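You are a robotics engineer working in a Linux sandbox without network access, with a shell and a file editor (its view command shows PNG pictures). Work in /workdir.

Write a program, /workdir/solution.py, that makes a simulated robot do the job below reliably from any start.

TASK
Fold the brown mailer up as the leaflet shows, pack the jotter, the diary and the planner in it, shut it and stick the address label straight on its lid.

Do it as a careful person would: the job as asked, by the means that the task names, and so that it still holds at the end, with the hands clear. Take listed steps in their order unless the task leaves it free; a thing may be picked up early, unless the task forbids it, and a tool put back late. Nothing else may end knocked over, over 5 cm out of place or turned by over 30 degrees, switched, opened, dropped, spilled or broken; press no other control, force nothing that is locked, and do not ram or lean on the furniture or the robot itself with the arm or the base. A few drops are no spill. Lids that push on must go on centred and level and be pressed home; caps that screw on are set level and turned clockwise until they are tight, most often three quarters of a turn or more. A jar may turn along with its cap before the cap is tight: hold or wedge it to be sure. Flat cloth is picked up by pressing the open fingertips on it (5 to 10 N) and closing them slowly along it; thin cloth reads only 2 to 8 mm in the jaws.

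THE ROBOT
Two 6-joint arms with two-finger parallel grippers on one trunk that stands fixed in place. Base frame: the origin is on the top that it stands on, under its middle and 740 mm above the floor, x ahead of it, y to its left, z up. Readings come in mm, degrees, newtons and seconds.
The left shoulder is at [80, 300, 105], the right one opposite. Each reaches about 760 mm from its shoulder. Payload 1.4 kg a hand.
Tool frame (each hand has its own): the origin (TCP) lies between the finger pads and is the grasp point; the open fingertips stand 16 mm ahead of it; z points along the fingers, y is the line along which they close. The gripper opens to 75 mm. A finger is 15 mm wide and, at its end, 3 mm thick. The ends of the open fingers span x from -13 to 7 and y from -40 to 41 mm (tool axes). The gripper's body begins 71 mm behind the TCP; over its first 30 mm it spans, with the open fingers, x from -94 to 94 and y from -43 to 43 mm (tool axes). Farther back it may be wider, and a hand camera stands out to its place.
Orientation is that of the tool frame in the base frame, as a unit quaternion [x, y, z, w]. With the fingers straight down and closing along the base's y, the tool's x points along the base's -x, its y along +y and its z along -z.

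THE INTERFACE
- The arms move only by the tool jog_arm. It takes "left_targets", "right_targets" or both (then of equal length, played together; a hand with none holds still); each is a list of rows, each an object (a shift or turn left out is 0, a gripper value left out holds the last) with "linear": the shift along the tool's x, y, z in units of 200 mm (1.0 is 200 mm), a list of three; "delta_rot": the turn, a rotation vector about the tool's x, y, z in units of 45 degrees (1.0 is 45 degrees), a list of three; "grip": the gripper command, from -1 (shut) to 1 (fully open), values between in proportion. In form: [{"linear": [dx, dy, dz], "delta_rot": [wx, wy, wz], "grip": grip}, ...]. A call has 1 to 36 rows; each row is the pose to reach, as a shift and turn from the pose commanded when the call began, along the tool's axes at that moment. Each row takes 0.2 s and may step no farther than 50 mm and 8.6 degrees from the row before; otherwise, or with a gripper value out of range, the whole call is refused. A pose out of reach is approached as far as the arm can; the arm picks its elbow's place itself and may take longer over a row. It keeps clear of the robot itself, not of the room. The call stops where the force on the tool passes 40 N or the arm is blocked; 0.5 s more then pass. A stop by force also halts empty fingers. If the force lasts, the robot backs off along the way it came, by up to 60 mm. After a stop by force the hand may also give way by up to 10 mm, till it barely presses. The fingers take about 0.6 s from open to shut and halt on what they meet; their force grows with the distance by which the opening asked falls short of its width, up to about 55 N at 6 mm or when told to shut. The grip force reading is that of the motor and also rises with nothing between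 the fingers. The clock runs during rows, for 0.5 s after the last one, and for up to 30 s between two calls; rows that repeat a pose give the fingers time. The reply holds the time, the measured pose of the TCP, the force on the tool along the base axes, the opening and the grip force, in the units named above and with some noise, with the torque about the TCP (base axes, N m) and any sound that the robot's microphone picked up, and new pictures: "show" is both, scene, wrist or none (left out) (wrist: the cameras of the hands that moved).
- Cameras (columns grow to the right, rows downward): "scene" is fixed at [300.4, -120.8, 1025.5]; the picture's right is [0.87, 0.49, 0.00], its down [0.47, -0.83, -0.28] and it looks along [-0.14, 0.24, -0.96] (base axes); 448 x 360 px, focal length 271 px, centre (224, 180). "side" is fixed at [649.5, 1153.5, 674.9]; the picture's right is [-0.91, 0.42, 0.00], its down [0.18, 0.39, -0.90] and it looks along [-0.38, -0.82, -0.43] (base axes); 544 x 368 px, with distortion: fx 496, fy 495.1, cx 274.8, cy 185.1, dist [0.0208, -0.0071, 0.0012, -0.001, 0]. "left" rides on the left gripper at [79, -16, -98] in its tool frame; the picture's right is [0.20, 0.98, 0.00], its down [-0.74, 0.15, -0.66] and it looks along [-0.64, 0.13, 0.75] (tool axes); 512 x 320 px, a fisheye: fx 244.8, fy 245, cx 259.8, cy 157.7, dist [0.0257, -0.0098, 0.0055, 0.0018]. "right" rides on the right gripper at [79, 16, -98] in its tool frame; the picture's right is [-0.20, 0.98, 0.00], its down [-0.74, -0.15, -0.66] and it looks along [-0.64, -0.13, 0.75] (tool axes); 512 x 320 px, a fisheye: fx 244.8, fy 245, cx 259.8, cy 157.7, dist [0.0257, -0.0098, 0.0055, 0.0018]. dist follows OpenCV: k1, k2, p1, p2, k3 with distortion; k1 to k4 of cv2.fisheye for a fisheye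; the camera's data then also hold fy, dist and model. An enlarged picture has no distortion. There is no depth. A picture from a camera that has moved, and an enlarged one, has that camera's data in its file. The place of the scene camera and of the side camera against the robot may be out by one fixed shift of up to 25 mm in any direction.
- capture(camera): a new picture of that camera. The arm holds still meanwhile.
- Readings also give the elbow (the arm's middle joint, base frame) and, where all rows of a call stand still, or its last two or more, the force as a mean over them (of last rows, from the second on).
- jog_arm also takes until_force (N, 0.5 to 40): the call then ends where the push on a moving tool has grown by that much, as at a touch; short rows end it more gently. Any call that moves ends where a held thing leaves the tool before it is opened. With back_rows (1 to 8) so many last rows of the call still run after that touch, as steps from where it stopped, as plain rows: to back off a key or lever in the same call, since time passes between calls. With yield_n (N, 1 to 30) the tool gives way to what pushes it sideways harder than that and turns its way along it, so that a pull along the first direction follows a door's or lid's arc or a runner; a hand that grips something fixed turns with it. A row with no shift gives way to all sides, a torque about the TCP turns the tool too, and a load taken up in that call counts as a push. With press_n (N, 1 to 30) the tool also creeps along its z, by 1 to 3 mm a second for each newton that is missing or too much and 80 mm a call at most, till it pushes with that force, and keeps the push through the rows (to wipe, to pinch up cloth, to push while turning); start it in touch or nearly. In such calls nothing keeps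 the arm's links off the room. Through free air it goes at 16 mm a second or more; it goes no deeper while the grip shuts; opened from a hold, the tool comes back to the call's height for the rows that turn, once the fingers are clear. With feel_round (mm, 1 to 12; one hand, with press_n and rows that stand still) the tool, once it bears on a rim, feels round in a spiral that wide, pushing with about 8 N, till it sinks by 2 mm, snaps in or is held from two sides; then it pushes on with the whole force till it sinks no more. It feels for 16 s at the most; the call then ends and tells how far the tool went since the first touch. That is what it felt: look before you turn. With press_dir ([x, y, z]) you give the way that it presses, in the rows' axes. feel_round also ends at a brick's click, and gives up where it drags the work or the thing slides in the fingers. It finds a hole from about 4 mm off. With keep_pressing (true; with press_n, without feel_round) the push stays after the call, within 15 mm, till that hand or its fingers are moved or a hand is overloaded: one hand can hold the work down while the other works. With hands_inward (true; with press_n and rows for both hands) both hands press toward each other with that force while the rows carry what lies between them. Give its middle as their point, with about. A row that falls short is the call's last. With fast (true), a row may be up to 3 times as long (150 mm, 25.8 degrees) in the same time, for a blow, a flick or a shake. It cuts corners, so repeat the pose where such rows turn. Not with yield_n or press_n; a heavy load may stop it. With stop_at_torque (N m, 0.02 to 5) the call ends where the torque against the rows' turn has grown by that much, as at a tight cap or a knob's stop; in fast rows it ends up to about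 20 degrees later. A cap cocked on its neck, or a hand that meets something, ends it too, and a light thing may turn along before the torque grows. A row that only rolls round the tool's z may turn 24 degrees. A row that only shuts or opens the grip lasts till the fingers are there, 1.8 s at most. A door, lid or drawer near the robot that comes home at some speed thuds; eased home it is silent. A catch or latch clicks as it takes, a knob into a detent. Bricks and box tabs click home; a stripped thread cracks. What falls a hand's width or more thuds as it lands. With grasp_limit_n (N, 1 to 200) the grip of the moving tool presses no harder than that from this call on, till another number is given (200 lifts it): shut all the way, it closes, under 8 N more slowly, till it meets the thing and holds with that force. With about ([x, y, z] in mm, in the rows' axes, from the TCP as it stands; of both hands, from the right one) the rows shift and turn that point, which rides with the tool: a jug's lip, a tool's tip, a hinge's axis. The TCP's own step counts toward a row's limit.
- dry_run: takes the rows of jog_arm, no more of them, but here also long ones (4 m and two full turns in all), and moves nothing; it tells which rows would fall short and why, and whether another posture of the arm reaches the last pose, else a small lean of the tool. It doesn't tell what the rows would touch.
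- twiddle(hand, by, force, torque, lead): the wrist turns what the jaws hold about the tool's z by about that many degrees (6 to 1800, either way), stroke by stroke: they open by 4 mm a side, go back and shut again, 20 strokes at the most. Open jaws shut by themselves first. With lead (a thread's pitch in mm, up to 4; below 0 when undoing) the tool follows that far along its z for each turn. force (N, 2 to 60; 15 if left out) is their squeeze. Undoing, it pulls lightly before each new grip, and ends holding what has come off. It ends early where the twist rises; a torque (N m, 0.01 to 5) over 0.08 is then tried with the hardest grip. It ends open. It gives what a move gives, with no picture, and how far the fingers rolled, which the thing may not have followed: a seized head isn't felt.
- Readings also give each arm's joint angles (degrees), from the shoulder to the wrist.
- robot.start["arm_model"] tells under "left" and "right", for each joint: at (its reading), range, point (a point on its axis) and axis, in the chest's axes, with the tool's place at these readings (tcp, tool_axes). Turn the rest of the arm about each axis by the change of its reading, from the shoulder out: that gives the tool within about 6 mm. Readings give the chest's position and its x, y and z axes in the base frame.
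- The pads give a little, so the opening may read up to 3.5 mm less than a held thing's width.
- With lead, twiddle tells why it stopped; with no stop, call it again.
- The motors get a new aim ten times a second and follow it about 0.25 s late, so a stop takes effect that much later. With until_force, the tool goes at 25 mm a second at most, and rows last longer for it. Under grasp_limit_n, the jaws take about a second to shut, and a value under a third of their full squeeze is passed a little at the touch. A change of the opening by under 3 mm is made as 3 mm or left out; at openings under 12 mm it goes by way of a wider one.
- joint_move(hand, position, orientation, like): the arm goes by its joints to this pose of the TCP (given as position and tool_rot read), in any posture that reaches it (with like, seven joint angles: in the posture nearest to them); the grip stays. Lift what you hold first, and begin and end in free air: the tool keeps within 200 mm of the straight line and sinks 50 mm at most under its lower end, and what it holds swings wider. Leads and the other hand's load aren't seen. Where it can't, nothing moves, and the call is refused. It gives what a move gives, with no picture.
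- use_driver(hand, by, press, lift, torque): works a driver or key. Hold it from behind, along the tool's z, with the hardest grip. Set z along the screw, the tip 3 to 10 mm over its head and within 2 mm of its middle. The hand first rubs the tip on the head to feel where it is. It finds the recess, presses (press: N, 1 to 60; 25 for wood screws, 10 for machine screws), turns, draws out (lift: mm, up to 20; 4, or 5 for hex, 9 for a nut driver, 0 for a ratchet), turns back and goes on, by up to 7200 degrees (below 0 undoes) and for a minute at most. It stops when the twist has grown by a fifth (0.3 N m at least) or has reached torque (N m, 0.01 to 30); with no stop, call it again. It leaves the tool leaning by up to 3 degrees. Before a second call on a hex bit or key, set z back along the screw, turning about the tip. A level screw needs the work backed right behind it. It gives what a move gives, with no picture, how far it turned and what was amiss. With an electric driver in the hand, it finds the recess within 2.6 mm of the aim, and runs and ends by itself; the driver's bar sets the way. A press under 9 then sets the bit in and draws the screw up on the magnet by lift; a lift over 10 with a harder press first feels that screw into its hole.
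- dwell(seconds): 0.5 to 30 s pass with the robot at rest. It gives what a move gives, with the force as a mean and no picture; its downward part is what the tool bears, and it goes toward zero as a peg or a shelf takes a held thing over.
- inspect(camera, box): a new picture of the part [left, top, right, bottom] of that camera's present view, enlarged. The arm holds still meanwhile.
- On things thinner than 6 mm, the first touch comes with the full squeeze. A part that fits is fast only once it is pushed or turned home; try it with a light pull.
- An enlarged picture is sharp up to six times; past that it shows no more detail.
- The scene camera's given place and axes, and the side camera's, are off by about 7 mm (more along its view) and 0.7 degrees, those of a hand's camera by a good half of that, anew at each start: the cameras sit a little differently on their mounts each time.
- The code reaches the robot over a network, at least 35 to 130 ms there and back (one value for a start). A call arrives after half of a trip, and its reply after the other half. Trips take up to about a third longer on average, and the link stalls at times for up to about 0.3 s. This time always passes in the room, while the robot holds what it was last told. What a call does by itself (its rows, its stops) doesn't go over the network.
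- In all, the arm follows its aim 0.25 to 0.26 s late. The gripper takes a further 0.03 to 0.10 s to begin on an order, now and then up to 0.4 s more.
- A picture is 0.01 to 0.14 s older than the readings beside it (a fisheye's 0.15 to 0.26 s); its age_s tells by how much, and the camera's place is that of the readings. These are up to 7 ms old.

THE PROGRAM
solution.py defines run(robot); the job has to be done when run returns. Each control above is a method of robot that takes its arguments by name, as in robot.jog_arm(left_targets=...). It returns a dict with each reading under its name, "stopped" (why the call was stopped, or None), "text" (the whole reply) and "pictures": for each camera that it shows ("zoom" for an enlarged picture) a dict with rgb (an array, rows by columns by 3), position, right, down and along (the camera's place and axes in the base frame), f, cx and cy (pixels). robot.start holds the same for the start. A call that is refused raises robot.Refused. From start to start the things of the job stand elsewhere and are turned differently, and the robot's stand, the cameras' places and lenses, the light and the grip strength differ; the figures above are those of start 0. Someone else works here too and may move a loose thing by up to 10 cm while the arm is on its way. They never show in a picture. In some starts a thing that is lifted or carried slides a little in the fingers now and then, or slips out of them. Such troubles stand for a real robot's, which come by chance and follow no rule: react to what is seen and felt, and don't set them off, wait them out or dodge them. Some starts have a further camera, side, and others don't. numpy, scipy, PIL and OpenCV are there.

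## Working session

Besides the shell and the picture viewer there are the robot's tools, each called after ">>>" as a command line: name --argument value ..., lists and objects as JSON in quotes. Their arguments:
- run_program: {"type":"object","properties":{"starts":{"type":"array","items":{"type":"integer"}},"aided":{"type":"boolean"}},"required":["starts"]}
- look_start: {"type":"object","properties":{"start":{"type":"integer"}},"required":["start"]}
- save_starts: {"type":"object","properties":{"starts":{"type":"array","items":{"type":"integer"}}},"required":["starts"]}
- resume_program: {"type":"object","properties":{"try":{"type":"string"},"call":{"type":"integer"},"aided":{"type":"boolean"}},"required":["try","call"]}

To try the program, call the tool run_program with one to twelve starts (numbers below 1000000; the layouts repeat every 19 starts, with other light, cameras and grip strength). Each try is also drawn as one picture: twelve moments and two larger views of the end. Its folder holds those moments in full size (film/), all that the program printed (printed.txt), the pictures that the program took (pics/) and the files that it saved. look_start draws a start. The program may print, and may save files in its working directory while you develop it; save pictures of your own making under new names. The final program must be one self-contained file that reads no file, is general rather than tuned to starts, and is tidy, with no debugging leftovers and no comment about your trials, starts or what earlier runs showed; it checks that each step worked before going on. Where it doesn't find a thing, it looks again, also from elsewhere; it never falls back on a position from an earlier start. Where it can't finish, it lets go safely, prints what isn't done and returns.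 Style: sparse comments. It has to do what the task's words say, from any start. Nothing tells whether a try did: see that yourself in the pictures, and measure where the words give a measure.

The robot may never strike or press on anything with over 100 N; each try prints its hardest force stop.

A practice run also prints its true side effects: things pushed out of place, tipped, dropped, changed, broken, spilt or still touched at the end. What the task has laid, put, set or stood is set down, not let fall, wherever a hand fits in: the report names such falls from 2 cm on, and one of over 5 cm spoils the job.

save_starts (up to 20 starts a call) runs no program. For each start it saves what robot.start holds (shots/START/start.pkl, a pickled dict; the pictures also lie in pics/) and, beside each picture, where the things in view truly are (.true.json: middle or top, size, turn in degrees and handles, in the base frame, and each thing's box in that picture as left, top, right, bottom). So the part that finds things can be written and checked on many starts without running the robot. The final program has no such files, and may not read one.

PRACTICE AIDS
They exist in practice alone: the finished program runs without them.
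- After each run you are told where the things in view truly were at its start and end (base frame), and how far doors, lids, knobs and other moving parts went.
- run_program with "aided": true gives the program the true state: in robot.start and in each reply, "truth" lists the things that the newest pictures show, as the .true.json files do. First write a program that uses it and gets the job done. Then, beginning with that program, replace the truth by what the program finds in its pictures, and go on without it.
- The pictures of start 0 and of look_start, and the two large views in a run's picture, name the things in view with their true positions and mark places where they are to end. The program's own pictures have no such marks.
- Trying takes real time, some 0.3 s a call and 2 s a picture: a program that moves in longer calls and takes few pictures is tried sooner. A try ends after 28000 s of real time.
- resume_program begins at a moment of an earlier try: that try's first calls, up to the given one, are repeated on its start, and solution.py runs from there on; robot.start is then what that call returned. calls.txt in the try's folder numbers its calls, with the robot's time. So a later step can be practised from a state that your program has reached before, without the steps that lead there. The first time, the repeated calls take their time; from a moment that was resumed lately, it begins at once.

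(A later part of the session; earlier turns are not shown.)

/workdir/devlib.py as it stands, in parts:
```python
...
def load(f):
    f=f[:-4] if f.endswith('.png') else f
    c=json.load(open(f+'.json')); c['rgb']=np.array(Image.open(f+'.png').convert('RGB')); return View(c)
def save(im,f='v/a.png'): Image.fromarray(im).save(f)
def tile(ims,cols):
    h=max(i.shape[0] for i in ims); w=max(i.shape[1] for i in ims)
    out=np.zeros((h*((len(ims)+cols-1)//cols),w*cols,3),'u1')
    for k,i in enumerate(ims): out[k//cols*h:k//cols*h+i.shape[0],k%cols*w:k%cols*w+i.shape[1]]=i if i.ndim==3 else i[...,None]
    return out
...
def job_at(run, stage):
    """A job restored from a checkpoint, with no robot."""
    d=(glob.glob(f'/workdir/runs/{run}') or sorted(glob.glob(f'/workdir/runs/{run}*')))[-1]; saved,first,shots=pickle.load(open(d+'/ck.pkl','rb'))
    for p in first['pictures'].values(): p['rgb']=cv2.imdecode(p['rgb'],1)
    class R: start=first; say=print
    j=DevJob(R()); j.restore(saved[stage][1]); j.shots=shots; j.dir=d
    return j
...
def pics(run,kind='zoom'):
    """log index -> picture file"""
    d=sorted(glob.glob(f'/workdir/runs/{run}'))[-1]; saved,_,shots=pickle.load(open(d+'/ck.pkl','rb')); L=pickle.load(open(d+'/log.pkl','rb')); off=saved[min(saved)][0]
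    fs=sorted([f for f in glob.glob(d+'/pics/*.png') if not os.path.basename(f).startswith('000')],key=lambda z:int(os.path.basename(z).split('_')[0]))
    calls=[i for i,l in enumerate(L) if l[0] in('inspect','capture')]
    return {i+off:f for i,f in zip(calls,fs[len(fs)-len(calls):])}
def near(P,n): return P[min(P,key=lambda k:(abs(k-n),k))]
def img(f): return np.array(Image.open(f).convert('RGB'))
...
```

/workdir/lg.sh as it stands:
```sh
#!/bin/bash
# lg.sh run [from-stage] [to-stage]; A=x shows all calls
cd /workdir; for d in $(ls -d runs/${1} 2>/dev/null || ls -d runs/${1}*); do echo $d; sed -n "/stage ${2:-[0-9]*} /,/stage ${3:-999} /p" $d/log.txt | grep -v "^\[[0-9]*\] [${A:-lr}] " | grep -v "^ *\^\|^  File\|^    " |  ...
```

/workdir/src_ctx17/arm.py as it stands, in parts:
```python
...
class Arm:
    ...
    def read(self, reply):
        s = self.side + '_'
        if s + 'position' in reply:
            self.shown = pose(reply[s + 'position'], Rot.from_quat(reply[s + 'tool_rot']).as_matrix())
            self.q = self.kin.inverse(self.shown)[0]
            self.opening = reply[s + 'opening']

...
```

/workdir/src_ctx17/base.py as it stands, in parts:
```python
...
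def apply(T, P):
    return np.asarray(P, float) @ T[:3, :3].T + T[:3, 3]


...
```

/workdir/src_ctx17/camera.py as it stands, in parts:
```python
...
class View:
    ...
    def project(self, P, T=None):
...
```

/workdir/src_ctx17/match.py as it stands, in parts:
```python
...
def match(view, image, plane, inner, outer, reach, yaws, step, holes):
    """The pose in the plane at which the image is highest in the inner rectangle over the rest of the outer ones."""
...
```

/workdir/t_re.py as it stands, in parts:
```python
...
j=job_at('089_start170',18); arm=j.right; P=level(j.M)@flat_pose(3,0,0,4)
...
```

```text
truly, at the start (base frame, mm): brown mailer middle [207.0, 160.0, 2.0], turned 93.0 degrees; jotter middle [252.0, -154.0, 8.0], turned 119.0 degrees; brown mailer inside top [203.0, 160.0, 3.0], turned 93.0 degrees; diary middle [135.0, -105.0, 8.0], turned 88.0 degrees; planner middle [26.0, -101.0, 8.0], turned 79.0 degrees; address label middle [49.0, 506.0, 75.0], turned 91.0 degrees; brown mailer right front ear middle [290.0, 286.0, 2.0], turned to -0.0 degrees (shut 90.0, open 0.0); brown mailer front wall middle [298.0, 165.0, 2.0], turned to 0.0 degrees (shut 90.0, open 0.0); spare roller middle [208.0, -300.0, 17.0], turned 90.0 degrees; brown mailer right outer wall middle [200.0, 291.0, 2.0], turned to -0.0 degrees (shut 90.0, open 0.0); brown mailer right wall top middle [198.0, 327.0, 2.0], turned to 0.0 degrees (shut 90.0, open 0.0); brown mailer right inner wall middle [196.0, 362.0, 2.0], turned to 0.0 degrees (shut 90.0, open 0.0); rubber roller middle [148.0, -450.0, 145.0], turned 90.0 degrees; worn roller middle [148.0, -450.0, 99.0], turned 90.0 degrees; steel collar middle [148.0, -450.0, 167.0], turned 90.0 degrees; bronze bush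 middle [148.0, -450.0, 178.0], turned 90.0 degrees
truly, at the end (base frame, mm): brown mailer middle [279.0, 155.0, 2.0], turned 56.0 degrees; jotter middle [300.0, -230.0, 8.0], turned -1.0 degrees; brown mailer inside top [275.0, 157.0, 3.0], turned 56.0 degrees; diary middle [301.0, -326.0, 8.0], turned -180.0 degrees; planner middle [299.0, -424.0, 8.0], turned 180.0 degrees; address label middle [49.0, 506.0, 75.0], turned 91.0 degrees; brown mailer right inner wall middle [392.0, 322.0, 3.0], turned to 0.9 degrees (shut 90.0, open 0.0); brown mailer right lid wing middle [281.0, 288.0, 124.0], turned to 0.7 degrees (shut 90.0, open 0.0); brown mailer right wall top middle [373.0, 293.0, 2.0], turned to 0.8 degrees (shut 90.0, open 0.0); brown mailer right back ear middle [291.0, 293.0, 32.0], turned to -11.3 degrees (shut 90.0, open 0.0); spare roller middle [208.0, -300.0, 17.0], turned 90.0 degrees; brown mailer right outer wall middle [352.0, 263.0, 2.0], turned to 0.5 degrees (shut 90.0, open 0.0); brown mailer right front ear middle [401.0, 217.0, 33.0], turned to -15.2 degrees (shut 90.0, open 0.0); spindle nut middle [148.0, -450.0, 191.0], turned 90.0 degrees; bronze bush middle [148.0, -450.0, 178.0], turned 90.0 degrees; steel collar middle [148.0, -450.0, 167.0], turned 90.0 degrees
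truly, parts that move: brown mailer right front ear turns from 90 (shut) to 0 (open) degrees: -0 at the start, -31.6 to 0.1 on the way, -15.2 at the end; brown mailer front wall turns from 90 (shut) to 0 (open) degrees: 0 at the start, 0 to 149.2 on the way, 89.5 at the end; brown mailer right outer wall turns from 90 (shut) to 0 (open) degrees: -0 at the start, -0 to 4.5 on the way, 0.5 at the end; brown mailer right wall top turns from 90 (shut) to 0 (open) degrees: 0 at the start, 0 to 2 on the way, 0.8 at the end; brown mailer right inner wall turns from 90 (shut) to 0 (open) degrees: 0 at the start, 0 to 1.7 on the way, 0.9 at the end; brown mailer left inner wall turns from 90 (shut) to 0 (open) degrees: 0 at the start, -0.1 to 122.7 on the way, 72.7 at the end; brown mailer left wall top turns from 90 (shut) to 0 (open) degrees: 0 at the start, -0.2 to 64.6 on the way, 35.2 at the end; brown mailer back wall turns from 90 (shut) to 0 (open) degrees: -0 at the start, -1.2 to 148.1 on the way, 83.5 at the end
EXC

start 305: the program ran to its end; ended at 1447 s after 541 calls; force stops 1, the hardest at 40 N; side effects: none; picture: runs/096_start305/film.png
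truly, at the start (base frame, mm): brown mailer middle [240.0, 153.0, 2.0], turned 84.0 degrees; jotter middle [303.0, -129.0, 8.0], turned 105.0 degrees; brown mailer inside top [236.0, 154.0, 3.0], turned 84.0 degrees; diary middle [193.0, -196.0, 8.0], turned 93.0 degrees; planner middle [83.0, -112.0, 8.0], turned 106.0 degrees; address label middle [217.0, 475.0, 75.0], turned 107.0 degrees; brown mailer right front ear middle [341.0, 265.0, 2.0], turned to -0.0 degrees (shut 90.0, open 0.0); spare roller middle [258.0, -350.0, 17.0], turned 90.0 degrees; brown mailer right wall top middle [256.0, 319.0, 2.0], turned to 0.0 degrees (shut 90.0, open 0.0); brown mailer right outer wall middle [253.0, 284.0, 2.0], turned to -0.0 degrees (shut 90.0, open 0.0); brown mailer right inner wall middle [259.0, 354.0, 2.0], turned to 0.0 degrees (shut 90.0, open 0.0); brown mailer front wall middle [331.0, 144.0, 2.0], turned to 0.0 degrees (shut 90.0, open 0.0); nylon spacer middle [198.0, -500.0, 122.0], turned 90.0 degrees; rubber roller middle [198.0, -500.0, 145.0], turned 90.0 degrees; worn roller middle [198.0, -500.0, 99.0], turned 90.0 degrees; steel collar middle [198.0, -500.0, 167.0], turned 90.0 degrees
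truly, at the end (base frame, mm): brown mailer middle [235.0, 95.0, 2.0], turned 150.0 degrees; jotter middle [234.0, 98.0, 11.0], turned 61.0 degrees; brown mailer inside top [233.0, 92.0, 3.0], turned 150.0 degrees; diary middle [233.0, 100.0, 26.0], turned -119.0 degrees; planner middle [237.0, 93.0, 42.0], turned 61.0 degrees; address label middle [236.0, 96.0, 66.0], turned -29.0 degrees; spare roller middle [258.0, -350.0, 17.0], turned 90.0 degrees; label feeder middle [176.0, 462.0, 38.0], turned 107.0 degrees; spindle nut middle [198.0, -500.0, 191.0], turned 90.0 degrees; bronze bush middle [198.0, -500.0, 178.0], turned 90.0 degrees; steel collar middle [198.0, -500.0, 167.0], turned 90.0 degrees; rubber roller middle [198.0, -500.0, 145.0], turned 90.0 degrees; nylon spacer middle [198.0, -500.0, 122.0], turned 90.0 degrees; worn roller middle [198.0, -500.0, 99.0], turned 90.0 degrees; brown mailer left back ear middle [301.0, 19.0, 32.0], turned to 89.5 degrees (shut 90.0, open 0.0); brown mailer left wall top middle [317.0, 47.0, 67.0], turned to 82.2 degrees (shut 90.0, open 0.0)
truly, parts that move: brown mailer right front ear turns from 90 (shut) to 0 (open) degrees: -0 at the start, -28 to 159.5 on the way, 89.5 at the end; brown mailer right wall top turns from 90 (shut) to 0 (open) degrees: 0 at the start, 0 to 80.7 on the way, 80.7 at the end; brown mailer right outer wall turns from 90 (shut) to 0 (open) degrees: -0 at the start, -0 to 90.5 on the way, 89.6 at the end; brown mailer right inner wall turns from 90 (shut) to 0 (open) degrees: 0 at the start, 0 to 107.8 on the way, 98.5 at the end; brown mailer front wall turns from 90 (shut) to 0 (open) degrees: 0 at the start, 0 to 148.4 on the way, 89.3 at the end; brown mailer right back ear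 turns from 90 (shut) to 0 (open) degrees: 0 at the start, -14.2 to 165.3 on the way, 89.5 at the end; brown mailer back wall turns from 90 (shut) to 0 (open) degrees: -0 at the start, -1.3 to 148.3 on the way, 91.1 at the end; brown mailer right lid wing turns from 90 (shut) to 0 (open) degrees: 0 at the start, 0 to 172 on the way, 102.8 at the end

start 306: the program ran to its end; ended at 1472 s after 548 calls; force stops 0; side effects: none; picture: runs/096_start306/film.png
truly, at the start (base frame, mm): brown mailer middle [249.0, 128.0, 2.0], turned 118.0 degrees; jotter middle [296.0, -147.0, 8.0], turned 74.0 degrees; brown mailer inside top [246.0, 127.0, 3.0], turned 118.0 degrees; diary middle [179.0, -147.0, 8.0], turned 99.0 degrees; planner middle [71.0, -163.0, 8.0], turned 81.0 degrees; address label middle [236.0, 465.0, 75.0], turned 100.0 degrees; brown mailer right front ear middle [272.0, 278.0, 2.0], turned to -0.0 degrees (shut 90.0, open 0.0); brown mailer front wall middle [330.0, 171.0, 2.0], turned to 0.0 degrees (shut 90.0, open 0.0); spare roller middle [258.0, -350.0, 17.0], turned 90.0 degrees; brown mailer right outer wall middle [188.0, 244.0, 2.0], turned to -0.0 degrees (shut 90.0, open 0.0); brown mailer right wall top middle [171.0, 276.0, 2.0], turned to 0.0 degrees (shut 90.0, open 0.0); brown mailer left front ear middle [385.0, 63.0, 2.0], turned to -0.0 degrees (shut 90.0, open 0.0); brown mailer right inner wall middle [155.0, 307.0, 2.0], turned to 0.0 degrees (shut 90.0, open 0.0); label feeder middle [194.0, 458.0, 38.0], turned 100.0 degrees; brown mailer left inner wall middle [343.0, -50.0, 2.0], turned to 0.0 degrees (shut 90.0, open 0.0); rubber roller middle [198.0, -500.0, 145.0], turned 90.0 degrees
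truly, at the end (base frame, mm): brown mailer middle [246.0, 101.0, 2.0], turned 145.0 degrees; brown mailer inside top [244.0, 97.0, 3.0], turned 145.0 degrees; diary middle [247.0, 103.0, 26.0], turned 54.0 degrees; planner middle [244.0, 102.0, 42.0], turned 55.0 degrees; address label middle [244.0, 104.0, 66.0], turned -35.0 degrees; spare roller middle [258.0, -350.0, 17.0], turned 90.0 degrees; label feeder middle [194.0, 458.0, 38.0], turned 100.0 degrees; spindle nut middle [198.0, -500.0, 191.0], turned 90.0 degrees; steel collar middle [198.0, -500.0, 167.0], turned 90.0 degrees; rubber roller middle [198.0, -500.0, 145.0], turned 90.0 degrees; worn roller middle [198.0, -500.0, 99.0], turned 90.0 degrees; brown mailer left wall top middle [324.0, 45.0, 67.0], turned to 83.0 degrees (shut 90.0, open 0.0); brown mailer left back ear middle [305.0, 19.0, 32.0], turned to 89.5 degrees (shut 90.0, open 0.0); brown mailer left outer wall middle [327.0, 44.0, 34.0], turned to 89.6 degrees (shut 90.0, open 0.0); rubber roller middle [198.0, -500.0, 53.0], turned 90.0 degrees; brown mailer left inner wall middle [321.0, 48.0, 35.0], turned to 96.3 degrees (shut 90.0, open 0.0)
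truly, parts that move: brown mailer right front ear turns from 90 (shut) to 0 (open) degrees: -0 at the start, -28.2 to 164.3 on the way, 89.5 at the end; brown mailer front wall turns from 90 (shut) to 0 (open) degrees: 0 at the start, 0 to 148.5 on the way, 89.3 at the end; brown mailer right outer wall turns from 90 (shut) to 0 (open) degrees: -0 at the start, -0 to 90.6 on the way, 89.6 at the end; brown mailer right wall top turns from 90 (shut) to 0 (open) degrees: 0 at the start, 0 to 83.7 on the way, 83.7 at the end; brown mailer left front ear turns from 90 (shut) to 0 (open) degrees: -0 at the start, -28.2 to 162.6 on the way, 89.5 at the end; brown mailer right inner wall turns from 90 (shut) to 0 (open) degrees: 0 at the start, 0 to 105 on the way, 95.6 at the end; brown mailer left inner wall turns from 90 (shut) to 0 (open) degrees: 0 at the start, 0 to 108.1 on the way, 96.3 at the end; brown mailer left wall top turns from 90 (shut) to 0 (open) degrees: 0 at the start, -0.1 to 83.6 on the way, 83 at the end

start 307: the program ran to its end; ended at 1397 s after 525 calls; force stops 0; side effects: none; picture: runs/096_start307/film.png
truly, at the start (base frame, mm): brown mailer middle [256.0, 107.0, 2.0], turned 91.0 degrees; jotter middle [296.0, -214.0, 8.0], turned 100.0 degrees; brown mailer inside top [252.0, 107.0, 3.0], turned 91.0 degrees; diary middle [177.0, -162.0, 8.0], turned 73.0 degrees; planner middle [56.0, -124.0, 8.0], turned 72.0 degrees; address label middle [224.0, 481.0, 75.0], turned 107.0 degrees; brown mailer right front ear middle [344.0, 229.0, 2.0], turned to -0.0 degrees (shut 90.0, open 0.0); spare roller middle [258.0, -350.0, 17.0], turned 90.0 degrees; brown mailer right inner wall middle [253.0, 309.0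, 2.0], turned to 0.0 degrees (shut 90.0, open 0.0); brown mailer right wall top middle [254.0, 274.0, 2.0], turned to 0.0 degrees (shut 90.0, open 0.0); brown mailer right outer wall middle [254.0, 238.0, 2.0], turned to -0.0 degrees (shut 90.0, open 0.0); brown mailer front wall middle [347.0, 108.0, 2.0], turned to 0.0 degrees (shut 90.0, open 0.0); brown mailer right back ear middle [164.0, 226.0, 2.0], turned to 0.0 degrees (shut 90.0, open 0.0); brown mailer left inner wall middle [259.0, -95.0, 2.0], turned to 0.0 degrees (shut 90.0, open 0.0); nylon spacer middle [198.0, -500.0, 122.0], turned 90.0 degrees; rubber roller middle [198.0, -500.0, 145.0], turned 90.0 degrees
truly, at the end (base frame, mm): brown mailer middle [242.0, 99.0, 2.0], turned 146.0 degrees; jotter middle [243.0, 103.0, 11.0], turned 56.0 degrees; brown mailer inside top [239.0, 96.0, 3.0], turned 146.0 degrees; diary middle [244.0, 100.0, 26.0], turned 56.0 degrees; planner middle [244.0, 102.0, 42.0], turned -124.0 degrees; address label middle [240.0, 99.0, 66.0], turned -34.0 degrees; spare roller middle [258.0, -350.0, 17.0], turned 90.0 degrees; label feeder middle [183.0, 469.0, 38.0], turned 107.0 degrees; rubber roller middle [198.0, -500.0, 145.0], turned 90.0 degrees; nylon spacer middle [198.0, -500.0, 122.0], turned 90.0 degrees; worn roller middle [198.0, -500.0, 99.0], turned 90.0 degrees; brown mailer left wall top middle [320.0, 45.0, 67.0], turned to 81.0 degrees (shut 90.0, open 0.0); brown mailer left back ear middle [302.0, 19.0, 32.0], turned to 89.5 degrees (shut 90.0, open 0.0); nylon spacer middle [198.0, -500.0, 76.0], turned 90.0 degrees; rubber roller middle [198.0, -500.0, 53.0], turned 90.0 degrees; brown mailer left outer wall middle [323.0, 44.0, 34.0], turned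 to 89.6 degrees (shut 90.0, open 0.0)
truly, parts that move: brown mailer right front ear turns from 90 (shut) to 0 (open) degrees: -0 at the start, -31.5 to 160.9 on the way, 89.5 at the end; brown mailer right inner wall turns from 90 (shut) to 0 (open) degrees: 0 at the start, 0 to 102.5 on the way, 98.1 at the end; brown mailer right wall top turns from 90 (shut) to 0 (open) degrees: 0 at the start, 0 to 81.2 on the way, 81.2 at the end; brown mailer right outer wall turns from 90 (shut) to 0 (open) degrees: -0 at the start, -0 to 90.5 on the way, 89.6 at the end; brown mailer front wall turns from 90 (shut) to 0 (open) degrees: 0 at the start, 0 to 149.2 on the way, 89.4 at the end; brown mailer right back ear turns from 90 (shut) to 0 (open) degrees: 0 at the start, -14.7 to 161.3 on the way, 89.5 at the end; brown mailer left inner wall turns from 90 (shut) to 0 (open) degrees: 0 at the start, 0 to 101.7 on the way, 98.3 at the end; brown mailer left wall top turns from 90 (shut) to 0 (open) degrees: 0 at the start, -0.1 to 81.6 on the way, 81 at the end

start 308: the program ran to its end; ended at 1541 s after 565 calls; force stops 0; side effects: none; picture: runs/096_start308/film.png
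truly, at the start (base frame, mm): brown mailer middle [182.0, 125.0, 2.0], turned 100.0 degrees; jotter middle [239.0, -173.0, 8.0], turned 91.0 degrees; brown mailer inside top [178.0, 124.0, 3.0], turned 100.0 degrees; diary middle [135.0, -195.0, 8.0], turned 86.0 degrees; planner middle [5.0, -100.0, 8.0], turned 99.0 degrees; address label middle [235.0, 454.0, 75.0], turned 83.0 degrees; brown mailer right front ear middle [249.0, 260.0, 2.0], turned to -0.0 degrees (shut 90.0, open 0.0); spare roller middle [208.0, -350.0, 17.0], turned 90.0 degrees; brown mailer front wall middle [271.0, 141.0, 2.0], turned to 0.0 degrees (shut 90.0, open 0.0); brown mailer right outer wall middle [158.0, 254.0, 2.0], turned to -0.0 degrees (shut 90.0, open 0.0); brown mailer right wall top middle [152.0, 289.0, 2.0], turned to 0.0 degrees (shut 90.0, open 0.0); label feeder middle [192.0, 460.0, 38.0], turned 83.0 degrees; brown mailer right inner wall middle [146.0, 324.0, 2.0], turned to 0.0 degrees (shut 90.0, open 0.0); brown mailer left inner wall middle [217.0, -74.0, 2.0], turned to 0.0 degrees (shut 90.0, open 0.0); brown mailer left front ear middle [292.0, 21.0, 2.0], turned to -0.0 degrees (shut 90.0, open 0.0); nylon spacer middle [148.0, -500.0, 122.0], turned 90.0 degrees
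truly, at the end (base frame, mm): brown mailer middle [240.0, 100.0, 2.0], turned 148.0 degrees; jotter middle [240.0, 105.0, 11.0], turned 62.0 degrees; brown mailer inside top [238.0, 96.0, 3.0], turned 148.0 degrees; diary middle [245.0, 100.0, 26.0], turned -121.0 degrees; planner middle [242.0, 101.0, 42.0], turned 58.0 degrees; address label middle [239.0, 98.0, 66.0], turned -34.0 degrees; label feeder middle [192.0, 460.0, 38.0], turned 83.0 degrees; spare roller middle [208.0, -350.0, 17.0], turned 90.0 degrees; brown mailer left back ear middle [304.0, 22.0, 32.0], turned to 89.5 degrees (shut 90.0, open 0.0); brown mailer left wall top middle [321.0, 49.0, 67.0], turned to 84.3 degrees (shut 90.0, open 0.0); brown mailer left outer wall middle [324.0, 47.0, 34.0], turned to 89.6 degrees (shut 90.0, open 0.0); brown mailer left inner wall middle [318.0, 51.0, 35.0], turned to 95.1 degrees (shut 90.0, open 0.0); brown mailer left lid wing middle [309.0, 56.0, 41.0], turned to 103.0 degrees (shut 90.0, open 0.0); spindle nut middle [148.0, -500.0, 191.0], turned 90.0 degrees; bronze bush middle [148.0, -500.0, 178.0], turned 90.0 degrees; steel collar middle [148.0, -500.0, 167.0], turned 90.0 degrees
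truly, parts that move: brown mailer right front ear turns from 90 (shut) to 0 (open) degrees: -0 at the start, -29.6 to 163.7 on the way, 89.5 at the end; brown mailer front wall turns from 90 (shut) to 0 (open) degrees: 0 at the start, 0 to 148.7 on the way, 89.4 at the end; brown mailer right outer wall turns from 90 (shut) to 0 (open) degrees: -0 at the start, -0 to 90.6 on the way, 89.6 at the end; brown mailer right wall top turns from 90 (shut) to 0 (open) degrees: 0 at the start, 0 to 83.6 on the way, 83.6 at the end; brown mailer right inner wall turns from 90 (shut) to 0 (open) degrees: 0 at the start, 0 to 100 on the way, 95.7 at the end; brown mailer left inner wall turns from 90 (shut) to 0 (open) degrees: 0 at the start, 0 to 101.9 on the way, 95.1 at the end; brown mailer left front ear turns from 90 (shut) to 0 (open) degrees: -0 at the start, -29.6 to 161.2 on the way, 89.5 at the end; brown mailer right back ear turns from 90 (shut) to 0 (open) degrees: 0 at the start, -14.6 to 164.5 on the way, 89.5 at the end

start 309: the program ran to its end; ended at 1467 s after 549 calls; force stops 0; side effects: none; picture: runs/096_start309/film.png
truly, at the start (base frame, mm): brown mailer middle [212.0, 170.0, 2.0], turned 85.0 degrees; jotter middle [317.0, -94.0, 8.0], turned 109.0 degrees; brown mailer inside top [208.0, 170.0, 3.0], turned 85.0 degrees; diary middle [195.0, -138.0, 8.0], turned 87.0 degrees; planner middle [74.0, -103.0, 8.0], turned 85.0 degrees; address label middle [176.0, 510.0, 75.0], turned 111.0 degrees; brown mailer right front ear middle [313.0, 283.0, 2.0], turned to -0.0 degrees (shut 90.0, open 0.0); spare roller middle [258.0, -300.0, 17.0], turned 90.0 degrees; brown mailer front wall middle [303.0, 162.0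, 2.0], turned to 0.0 degrees (shut 90.0, open 0.0); brown mailer right outer wall middle [224.0, 300.0, 2.0], turned to -0.0 degrees (shut 90.0, open 0.0); brown mailer right wall top middle [227.0, 336.0, 2.0], turned to 0.0 degrees (shut 90.0, open 0.0); brown mailer right inner wall middle [230.0, 371.0, 2.0], turned to 0.0 degrees (shut 90.0, open 0.0); nylon spacer middle [198.0, -450.0, 122.0], turned 90.0 degrees; rubber roller middle [198.0, -450.0, 145.0], turned 90.0 degrees; worn roller middle [198.0, -450.0, 99.0], turned 90.0 degrees; steel collar middle [198.0, -450.0, 167.0], turned 90.0 degrees
truly, at the end (base frame, mm): brown mailer middle [230.0, 108.0, 2.0], turned 143.0 degrees; jotter middle [230.0, 108.0, 11.0], turned 53.0 degrees; brown mailer inside top [228.0, 105.0, 3.0], turned 143.0 degrees; diary middle [227.0, 111.0, 26.0], turned 53.0 degrees; planner middle [232.0, 109.0, 42.0], turned 54.0 degrees; address label middle [232.0, 110.0, 66.0], turned -37.0 degrees; spare roller middle [258.0, -300.0, 17.0], turned 90.0 degrees; spindle nut middle [198.0, -450.0, 191.0], turned 90.0 degrees; bronze bush middle [198.0, -450.0, 178.0], turned 90.0 degrees; steel collar middle [198.0, -450.0, 167.0], turned 90.0 degrees; rubber roller middle [198.0, -450.0, 145.0], turned 90.0 degrees; nylon spacer middle [198.0, -450.0, 122.0], turned 90.0 degrees; worn roller middle [198.0, -450.0, 99.0], turned 90.0 degrees; nylon spacer middle [198.0, -450.0, 76.0], turned 90.0 degrees; label feeder middle [136.0, 495.0, 38.0], turned 111.0 degrees; rubber roller middle [198.0, -450.0, 53.0], turned 90.0 degrees
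truly, parts that move: brown mailer right front ear turns from 90 (shut) to 0 (open) degrees: -0 at the start, -37.6 to 161.8 on the way, 89.5 at the end; brown mailer front wall turns from 90 (shut) to 0 (open) degrees: 0 at the start, 0 to 150.6 on the way, 89.3 at the end; brown mailer right outer wall turns from 90 (shut) to 0 (open) degrees: -0 at the start, -0 to 90.6 on the way, 89.6 at the end; brown mailer right wall top turns from 90 (shut) to 0 (open) degrees: 0 at the start, 0 to 82.1 on the way, 82.1 at the end; brown mailer right inner wall turns from 90 (shut) to 0 (open) degrees: 0 at the start, 0 to 110.6 on the way, 97.2 at the end; brown mailer left front ear turns from 90 (shut) to 0 (open) degrees: -0 at the start, -37.6 to 162.2 on the way, 89.5 at the end; brown mailer left outer wall turns from 90 (shut) to 0 (open) degrees: -0 at the start, -0.1 to 90.7 on the way, 89.6 at the end; brown mailer left wall top turns from 90 (shut) to 0 (open) degrees: 0 at the start, -0.2 to 81.8 on the way, 81.8 at the end
```

```bash
cd /workdir; cp final_092.py solution.py; for d in runs/096_*; do echo "$d $(sed -n '/stage 9 /,/stage 11 /p' $d/log.txt | grep -E '\] # (B|look|SAB|TROU)' | sed -E 's/.*# look.* is .* b=([0-9]+).*/L\1/; s/.*# look.*/L/; s/.*# B [0-9.]+//; s/.*SABOTAGE/SAB/; s/.*TROUBLE.*/TROUBLE/; s/llw=[-0-9.]+//; s/lwt/t/; s/bw=/b/' | tr '\n' '|' | tr -s ' ' | cut -c1-420)"; done; grep -h "SABOTAGE book" -A14 runs/096_*/log.txt | grep -c x; for d in runs/096_*; do echo "$d $(grep -E 'SABOTAGE book|# packed' $d/log.txt | sed -E 's/.*# //; s/packed //; s/ t-?0,-?0//; s/(0\.[0-9])[0-9]+/\1/' | tr '\n' '|')"; done
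```

```text
runs/096_start195 L76|L85|L83| b83.1 t=1.3| t=1.3 b92.3| b82.3 t=1.3| t=1.3| t=1.3| t=8.7 | t=12.0 | t=70.8 b82.9| t=72.3 b83.0| t=70.5 b82.9| t=65.8 b82.2| t=68.1 b82.6| t=67.3 b82.7| t=69.8 b82.8| t=42.9 | t=42.6 |TROUBLE| b81.9 l=-15.5|L82|L82| b81.9 t=42.6| t=42.6| t=42.6 b74.1| t=42.6| t=41.1 | t=37.3 b75.2| t=44.8 b77.5| t=60.5 b81.6| t=58.2 b81.5| t=61.5 b81.9| t=64.2 b82.4| t=65.5 b82.5| t=42.8 | t=42.3 |TROUBLE| b82.1 l=-15.4
runs/096_start203 L70|SAB push 1|L86|L84|SAB push 2| t=1.3 b84.5| t=1.3| t=9.5 | t=13.9 | t=81.5 b87.9| t=83.4 b88.0| t=83.0 | l=-7.8 b88.0 t=83.0|L88|
runs/096_start300 L71|L86|L85| b84.7 t=1.2| t=1.2 l=-1.5| b87.8| t=1.2 | t=10.0 | t=13.5 | t=71.1 | t=70.4 | t=80.9 b88.0| t=80.7 | l=-4.4 b88.0 t=80.7|L88|
runs/096_start301 L71|L86|L85| b85.4 t=1.3| t=1.3 l=-0.2| b87.6 t=1.3| t=1.2 | t=8.4 | t=11.3 | t=72.5 | t=81.9 b87.7| t=81.8 | l=-4.6 b87.9 t=81.8|L88|
runs/096_start302 L76|SAB push 1|L84|L83|SAB push 2| t=1.3| t=1.3| t=9.1 | t=12.6 | t=79.2 b84.3| t=81.4 b87.7| t=80.9 | l=-11.0 b87.8 t=80.9|L88|
runs/096_start303 L76|L84|L82| b82.5 t=1.3| t=1.3 l=-4.3| b82.8 t=1.3| t=1.2| t=8.4 | t=12.0 | t=77.8 b84.1| t=80.9 b87.5| t=80.4 | l=-13.5 b87.9 t=80.3|L88|
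runs/096_start304 L70|L86|L84| b84.3 t=1.2| t=1.2 l=-1.9| b79.5 t=1.2| t=1.2| t=10.6 | t=13.7 | t=64.6 b81.2| t=64.6 b82.4| t=61.6 b82.2| t=59.7 b81.9| t=61.1 b82.0| t=60.2 b82.1| t=61.5 b82.2| t=35.5 | t=35.2 |TROUBLE| b81.8 l=-7.1|L82|L82| b81.7 t=35.2| t=35.2 l=-2.5| b79.7 t=35.2| t=35.2 | t=34.7 | t=54.5 b80.9| t=59.1 b81.6| t=61.2 b82.1| t=58.4 b81.7| t=61.0 b81.9| t=58.8 b81.9| t=60.9 b82.0| t=35.5 | t=35.2 |TROUBLE| b81.5 l=-6.
runs/096_start305 L70|L86|L86| b85.5| t=1.2 l=0.2| b87.8| t=1.2| t=12.4 | t=15.8 | t=70.8 | t=82.3 b87.8| t=82.1 | l=-4.3 b87.9 t=82.1|L88|
runs/096_start306 L70|SAB push 1|L86|L86|SAB push 2| t=1.3| t=10.4 | t=14.2 | t=71.0 | t=83.6 b87.9| t=83.2 | l=-3.9 b87.9|L88|
runs/096_start307 L70|SAB push 1|L86|L84|SAB push 2| t=1.2 b84.4| t=1.2| t=10.7 | t=13.6 | t=78.6 b84.8| t=81.6 b87.7| t=81.2 | l=-5.4 b87.9|L88|
runs/096_start308 L70|L87|L85| b85.4| t=1.2 l=-0.5| b88.0| t=1.2| t=9.3 | t=13.8 | t=77.7 | t=84.5 b87.9| t=84.2 | l=-4.1 b87.9|L88|
runs/096_start309 L77|L85|L84| b84.3 t=1.3| t=1.3 l=-2.3| b86.5 t=1.2| t=1.2| t=8.9 | t=12.6 | t=68.8 | t=81.7 b87.7| t=81.5 | l=-9.9 b87.8 t=81.5|L88|
0
runs/096_start195 
runs/096_start203 jotter 0.8 (1,2,0) 0|diary 0.8 (0,0,0) -2|planner 0.8 (0,-1,0) 0|
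runs/096_start300 SABOTAGE book jotter 2|jotter 0.8 (-1,34,-0) 6|jotter 0.8 (0,2,0) 0|diary 0.4 False|planner 0.8 (0,2,0) 0|
runs/096_start301 jotter 0.8 (2,3,0) 2|SABOTAGE book diary 2|diary 0.8 (-2,27,0) 2|diary 0.8 (-2,-0,0) 0|planner 0.8 (0,-6,0) -2|
runs/096_start302 jotter 0.8 (-1,-3,0) 0|diary 0.8 (-2,3,0) 0|planner 0.7 (-4,-3,0) 0|
runs/096_start303 SABOTAGE book jotter 2|jotter 0.8 (2,36,0) -2|jotter 0.8 (-2,0,0) 0|diary 0.8 (0,0,-0) 2|planner 0.8 (2,2,0) 0|
runs/096_start304 
runs/096_start305 jotter 0.5 False|diary 0.8 (8,8,0) 0|SABOTAGE book planner 2|planner 0.7 (4,40,0) -4|planner 0.8 (4,-1,0) 4|
runs/096_start306 jotter 0.8 (2,1,0) 0|diary 0.8 (0,0,-0) 0|planner 0.8 (-2,3,0) 0|
runs/096_start307 jotter 0.8 (4,0,0) 0|diary 0.8 (2,-0,0) 0|planner 0.2 False|planner 0.8 (2,0,0) 0|
runs/096_start308 jotter 0.8 (2,3,0) 4|SABOTAGE book diary 2|diary 0.1 False|diary 0.7 (-0,-2,-0) 0|planner 0.7 (0,-3,0) 0|
runs/096_start309 SABOTAGE book jotter 2|jotter 0.8 (-0,32,0) 0|jotter 0.8 (-4,0,0) 0|diary 0.8 (-2,6,0) 0|planner 0.7 (0,-1,0) 2|
```

```bash
cd /workdir; for r in 195 304 301; do A=x N=11 W=150 ./lg.sh 096_start$r 10 11; done; cat > cap.py <<'E'
from devlib import *
ims=[]
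for r in sys.argv[1:]:
    P=pics('096_start'+r); L=open(f'runs/096_start{r}/log.txt').read().split('\n'); i=next(k for k,l in enumerate(L) if 'stage 10 ' in l)
    ns=[int(re.match(r'\[(\d+)',l)[1]) for l in L[i:] if '# B ' in l][:3]
    for n in ns:
        f=near(P,n); v=load(f); j=job_at('096_start'+r,10); c=v.project(apply(j.M,[(-60,-90,120)]))[0].astype(int)
        im=cv2.resize(img(f)[max(c[1]-60,0):c[1]+60,c[0]-75:c[0]+75],None,fx=3.2,fy=3.2,interpolation=cv2.INTER_CUBIC); im=(255*(im/255.)**0.65).astype('u1')
        cv2.putText(im,f'{r} {n}',(4,14),0,0.45,(255,255,0),1); ims.append(im)
save(tile(ims,3))
E
python3 cap.py 195 304
```

```text
runs/096_start195
[200] stage 10 roll_side[-1] 08:20:52
[201] look (266,155,0) -35 f=90 fe-=97 b=83 l=-12 | m10 err (-0,0,-0) 0 
[202] r 582.2 [110, 81, 174] e [2, 0, -1] 0 F [-1, 0, 0] o 0.0 
[203] B 582.2 llw=1.7 bw=83.1 lwt=1.3
[204] r 586.1 [127, 83, 163] e [-17, 3, 8] 6 F [-6, -3, 6] o 0.0 
[205] B 586.1 llw=-2.9 lwt=1.3 bw=92.3
[206] r 588.3 [106, 84, 171] e [-1, 2, -2] 1 F [-1, 0, -2] o 0.0 
[207] B 588.3 llw=0.5 bw=82.3 lwt=1.3
[208] r 597.6 [178, -58, 79] e [9, -43, 11] 19 F [0, -2, 1] o 0.0 
[209] B 597.6 lwt=1.3
[210] r 599.6 [172, -17, 70] e [3, -2, 2] 1 F [-1, -1, 0] o 0.0 
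runs/096_start304
[216] stage 10 roll_side[-1] 08:22:04
[217] look (267,155,0) -34 f=90 fe-=97 b=84 l=-6 | m5 err (-0,0,-0) -0 
[218] r 609.0 [111, 81, 174] e [2, 2, 0] 1 F [1, 1, 2] o 0.0 
[219] B 609.0 llw=1.4 bw=84.3 lwt=1.2
[220] r 610.0 [110, 80, 174] e [1, 1, 0] 0 F [1, 1, 0] o 0.0 
[221] r 613.5 [144, 80, 157] e [-1, 0, 2] 1 F [-1, 1, 0] o 0.0 
[222] B 613.5 llw=5.2 lwt=1.2 l=-1.9
[223] r 615.5 [106, 81, 173] e [-2, 0, 0] 0 F [-1, 1, -1] o 0.0 
[224] B 615.5 llw=-1.3 bw=79.5 lwt=1.2
[225] r 623.1 [171, -15, 68] e [0, 0, 0] 0 F [0, -1, 2] o 0.0 
[226] B 623.1 lwt=1.2
runs/096_start301
[231] stage 10 roll_side[-1] 08:22:23
[232] look (266,153,0) -35 f=90 fe-=98 b=85 l=-4 | m12 err (0,-0,-0) 0 
[233] r 655.6 [109, 80, 176] e [2, 0, 1] 0 F [0, -2, -1] o 0.0 
[234] B 655.6 llw=1.4 bw=85.4 lwt=1.3
[235] r 659.2 [143, 81, 156] e [-1, 2, 1] 1 F [-2, 1, 0] o 0.0 
[236] B 659.2 llw=4.9 lwt=1.3 l=-0.2
[237] r 661.3 [107, 82, 173] e [1, 1, 0] 0 F [0, 1, -2] o 0.0 
[238] B 661.3 llw=1.4 bw=87.6 lwt=1.3
[239] r 669.1 [168, -17, 68] e [1, -1, 0] 0 F [-2, -1, 2] o 0.0 
[240] B 669.1 lwt=1.2 llw=1.4
[241] r 672.1 [220, 61, 112] e [-2, -2, -1] 0 F [-2, -2, 0] o 0.0 
```

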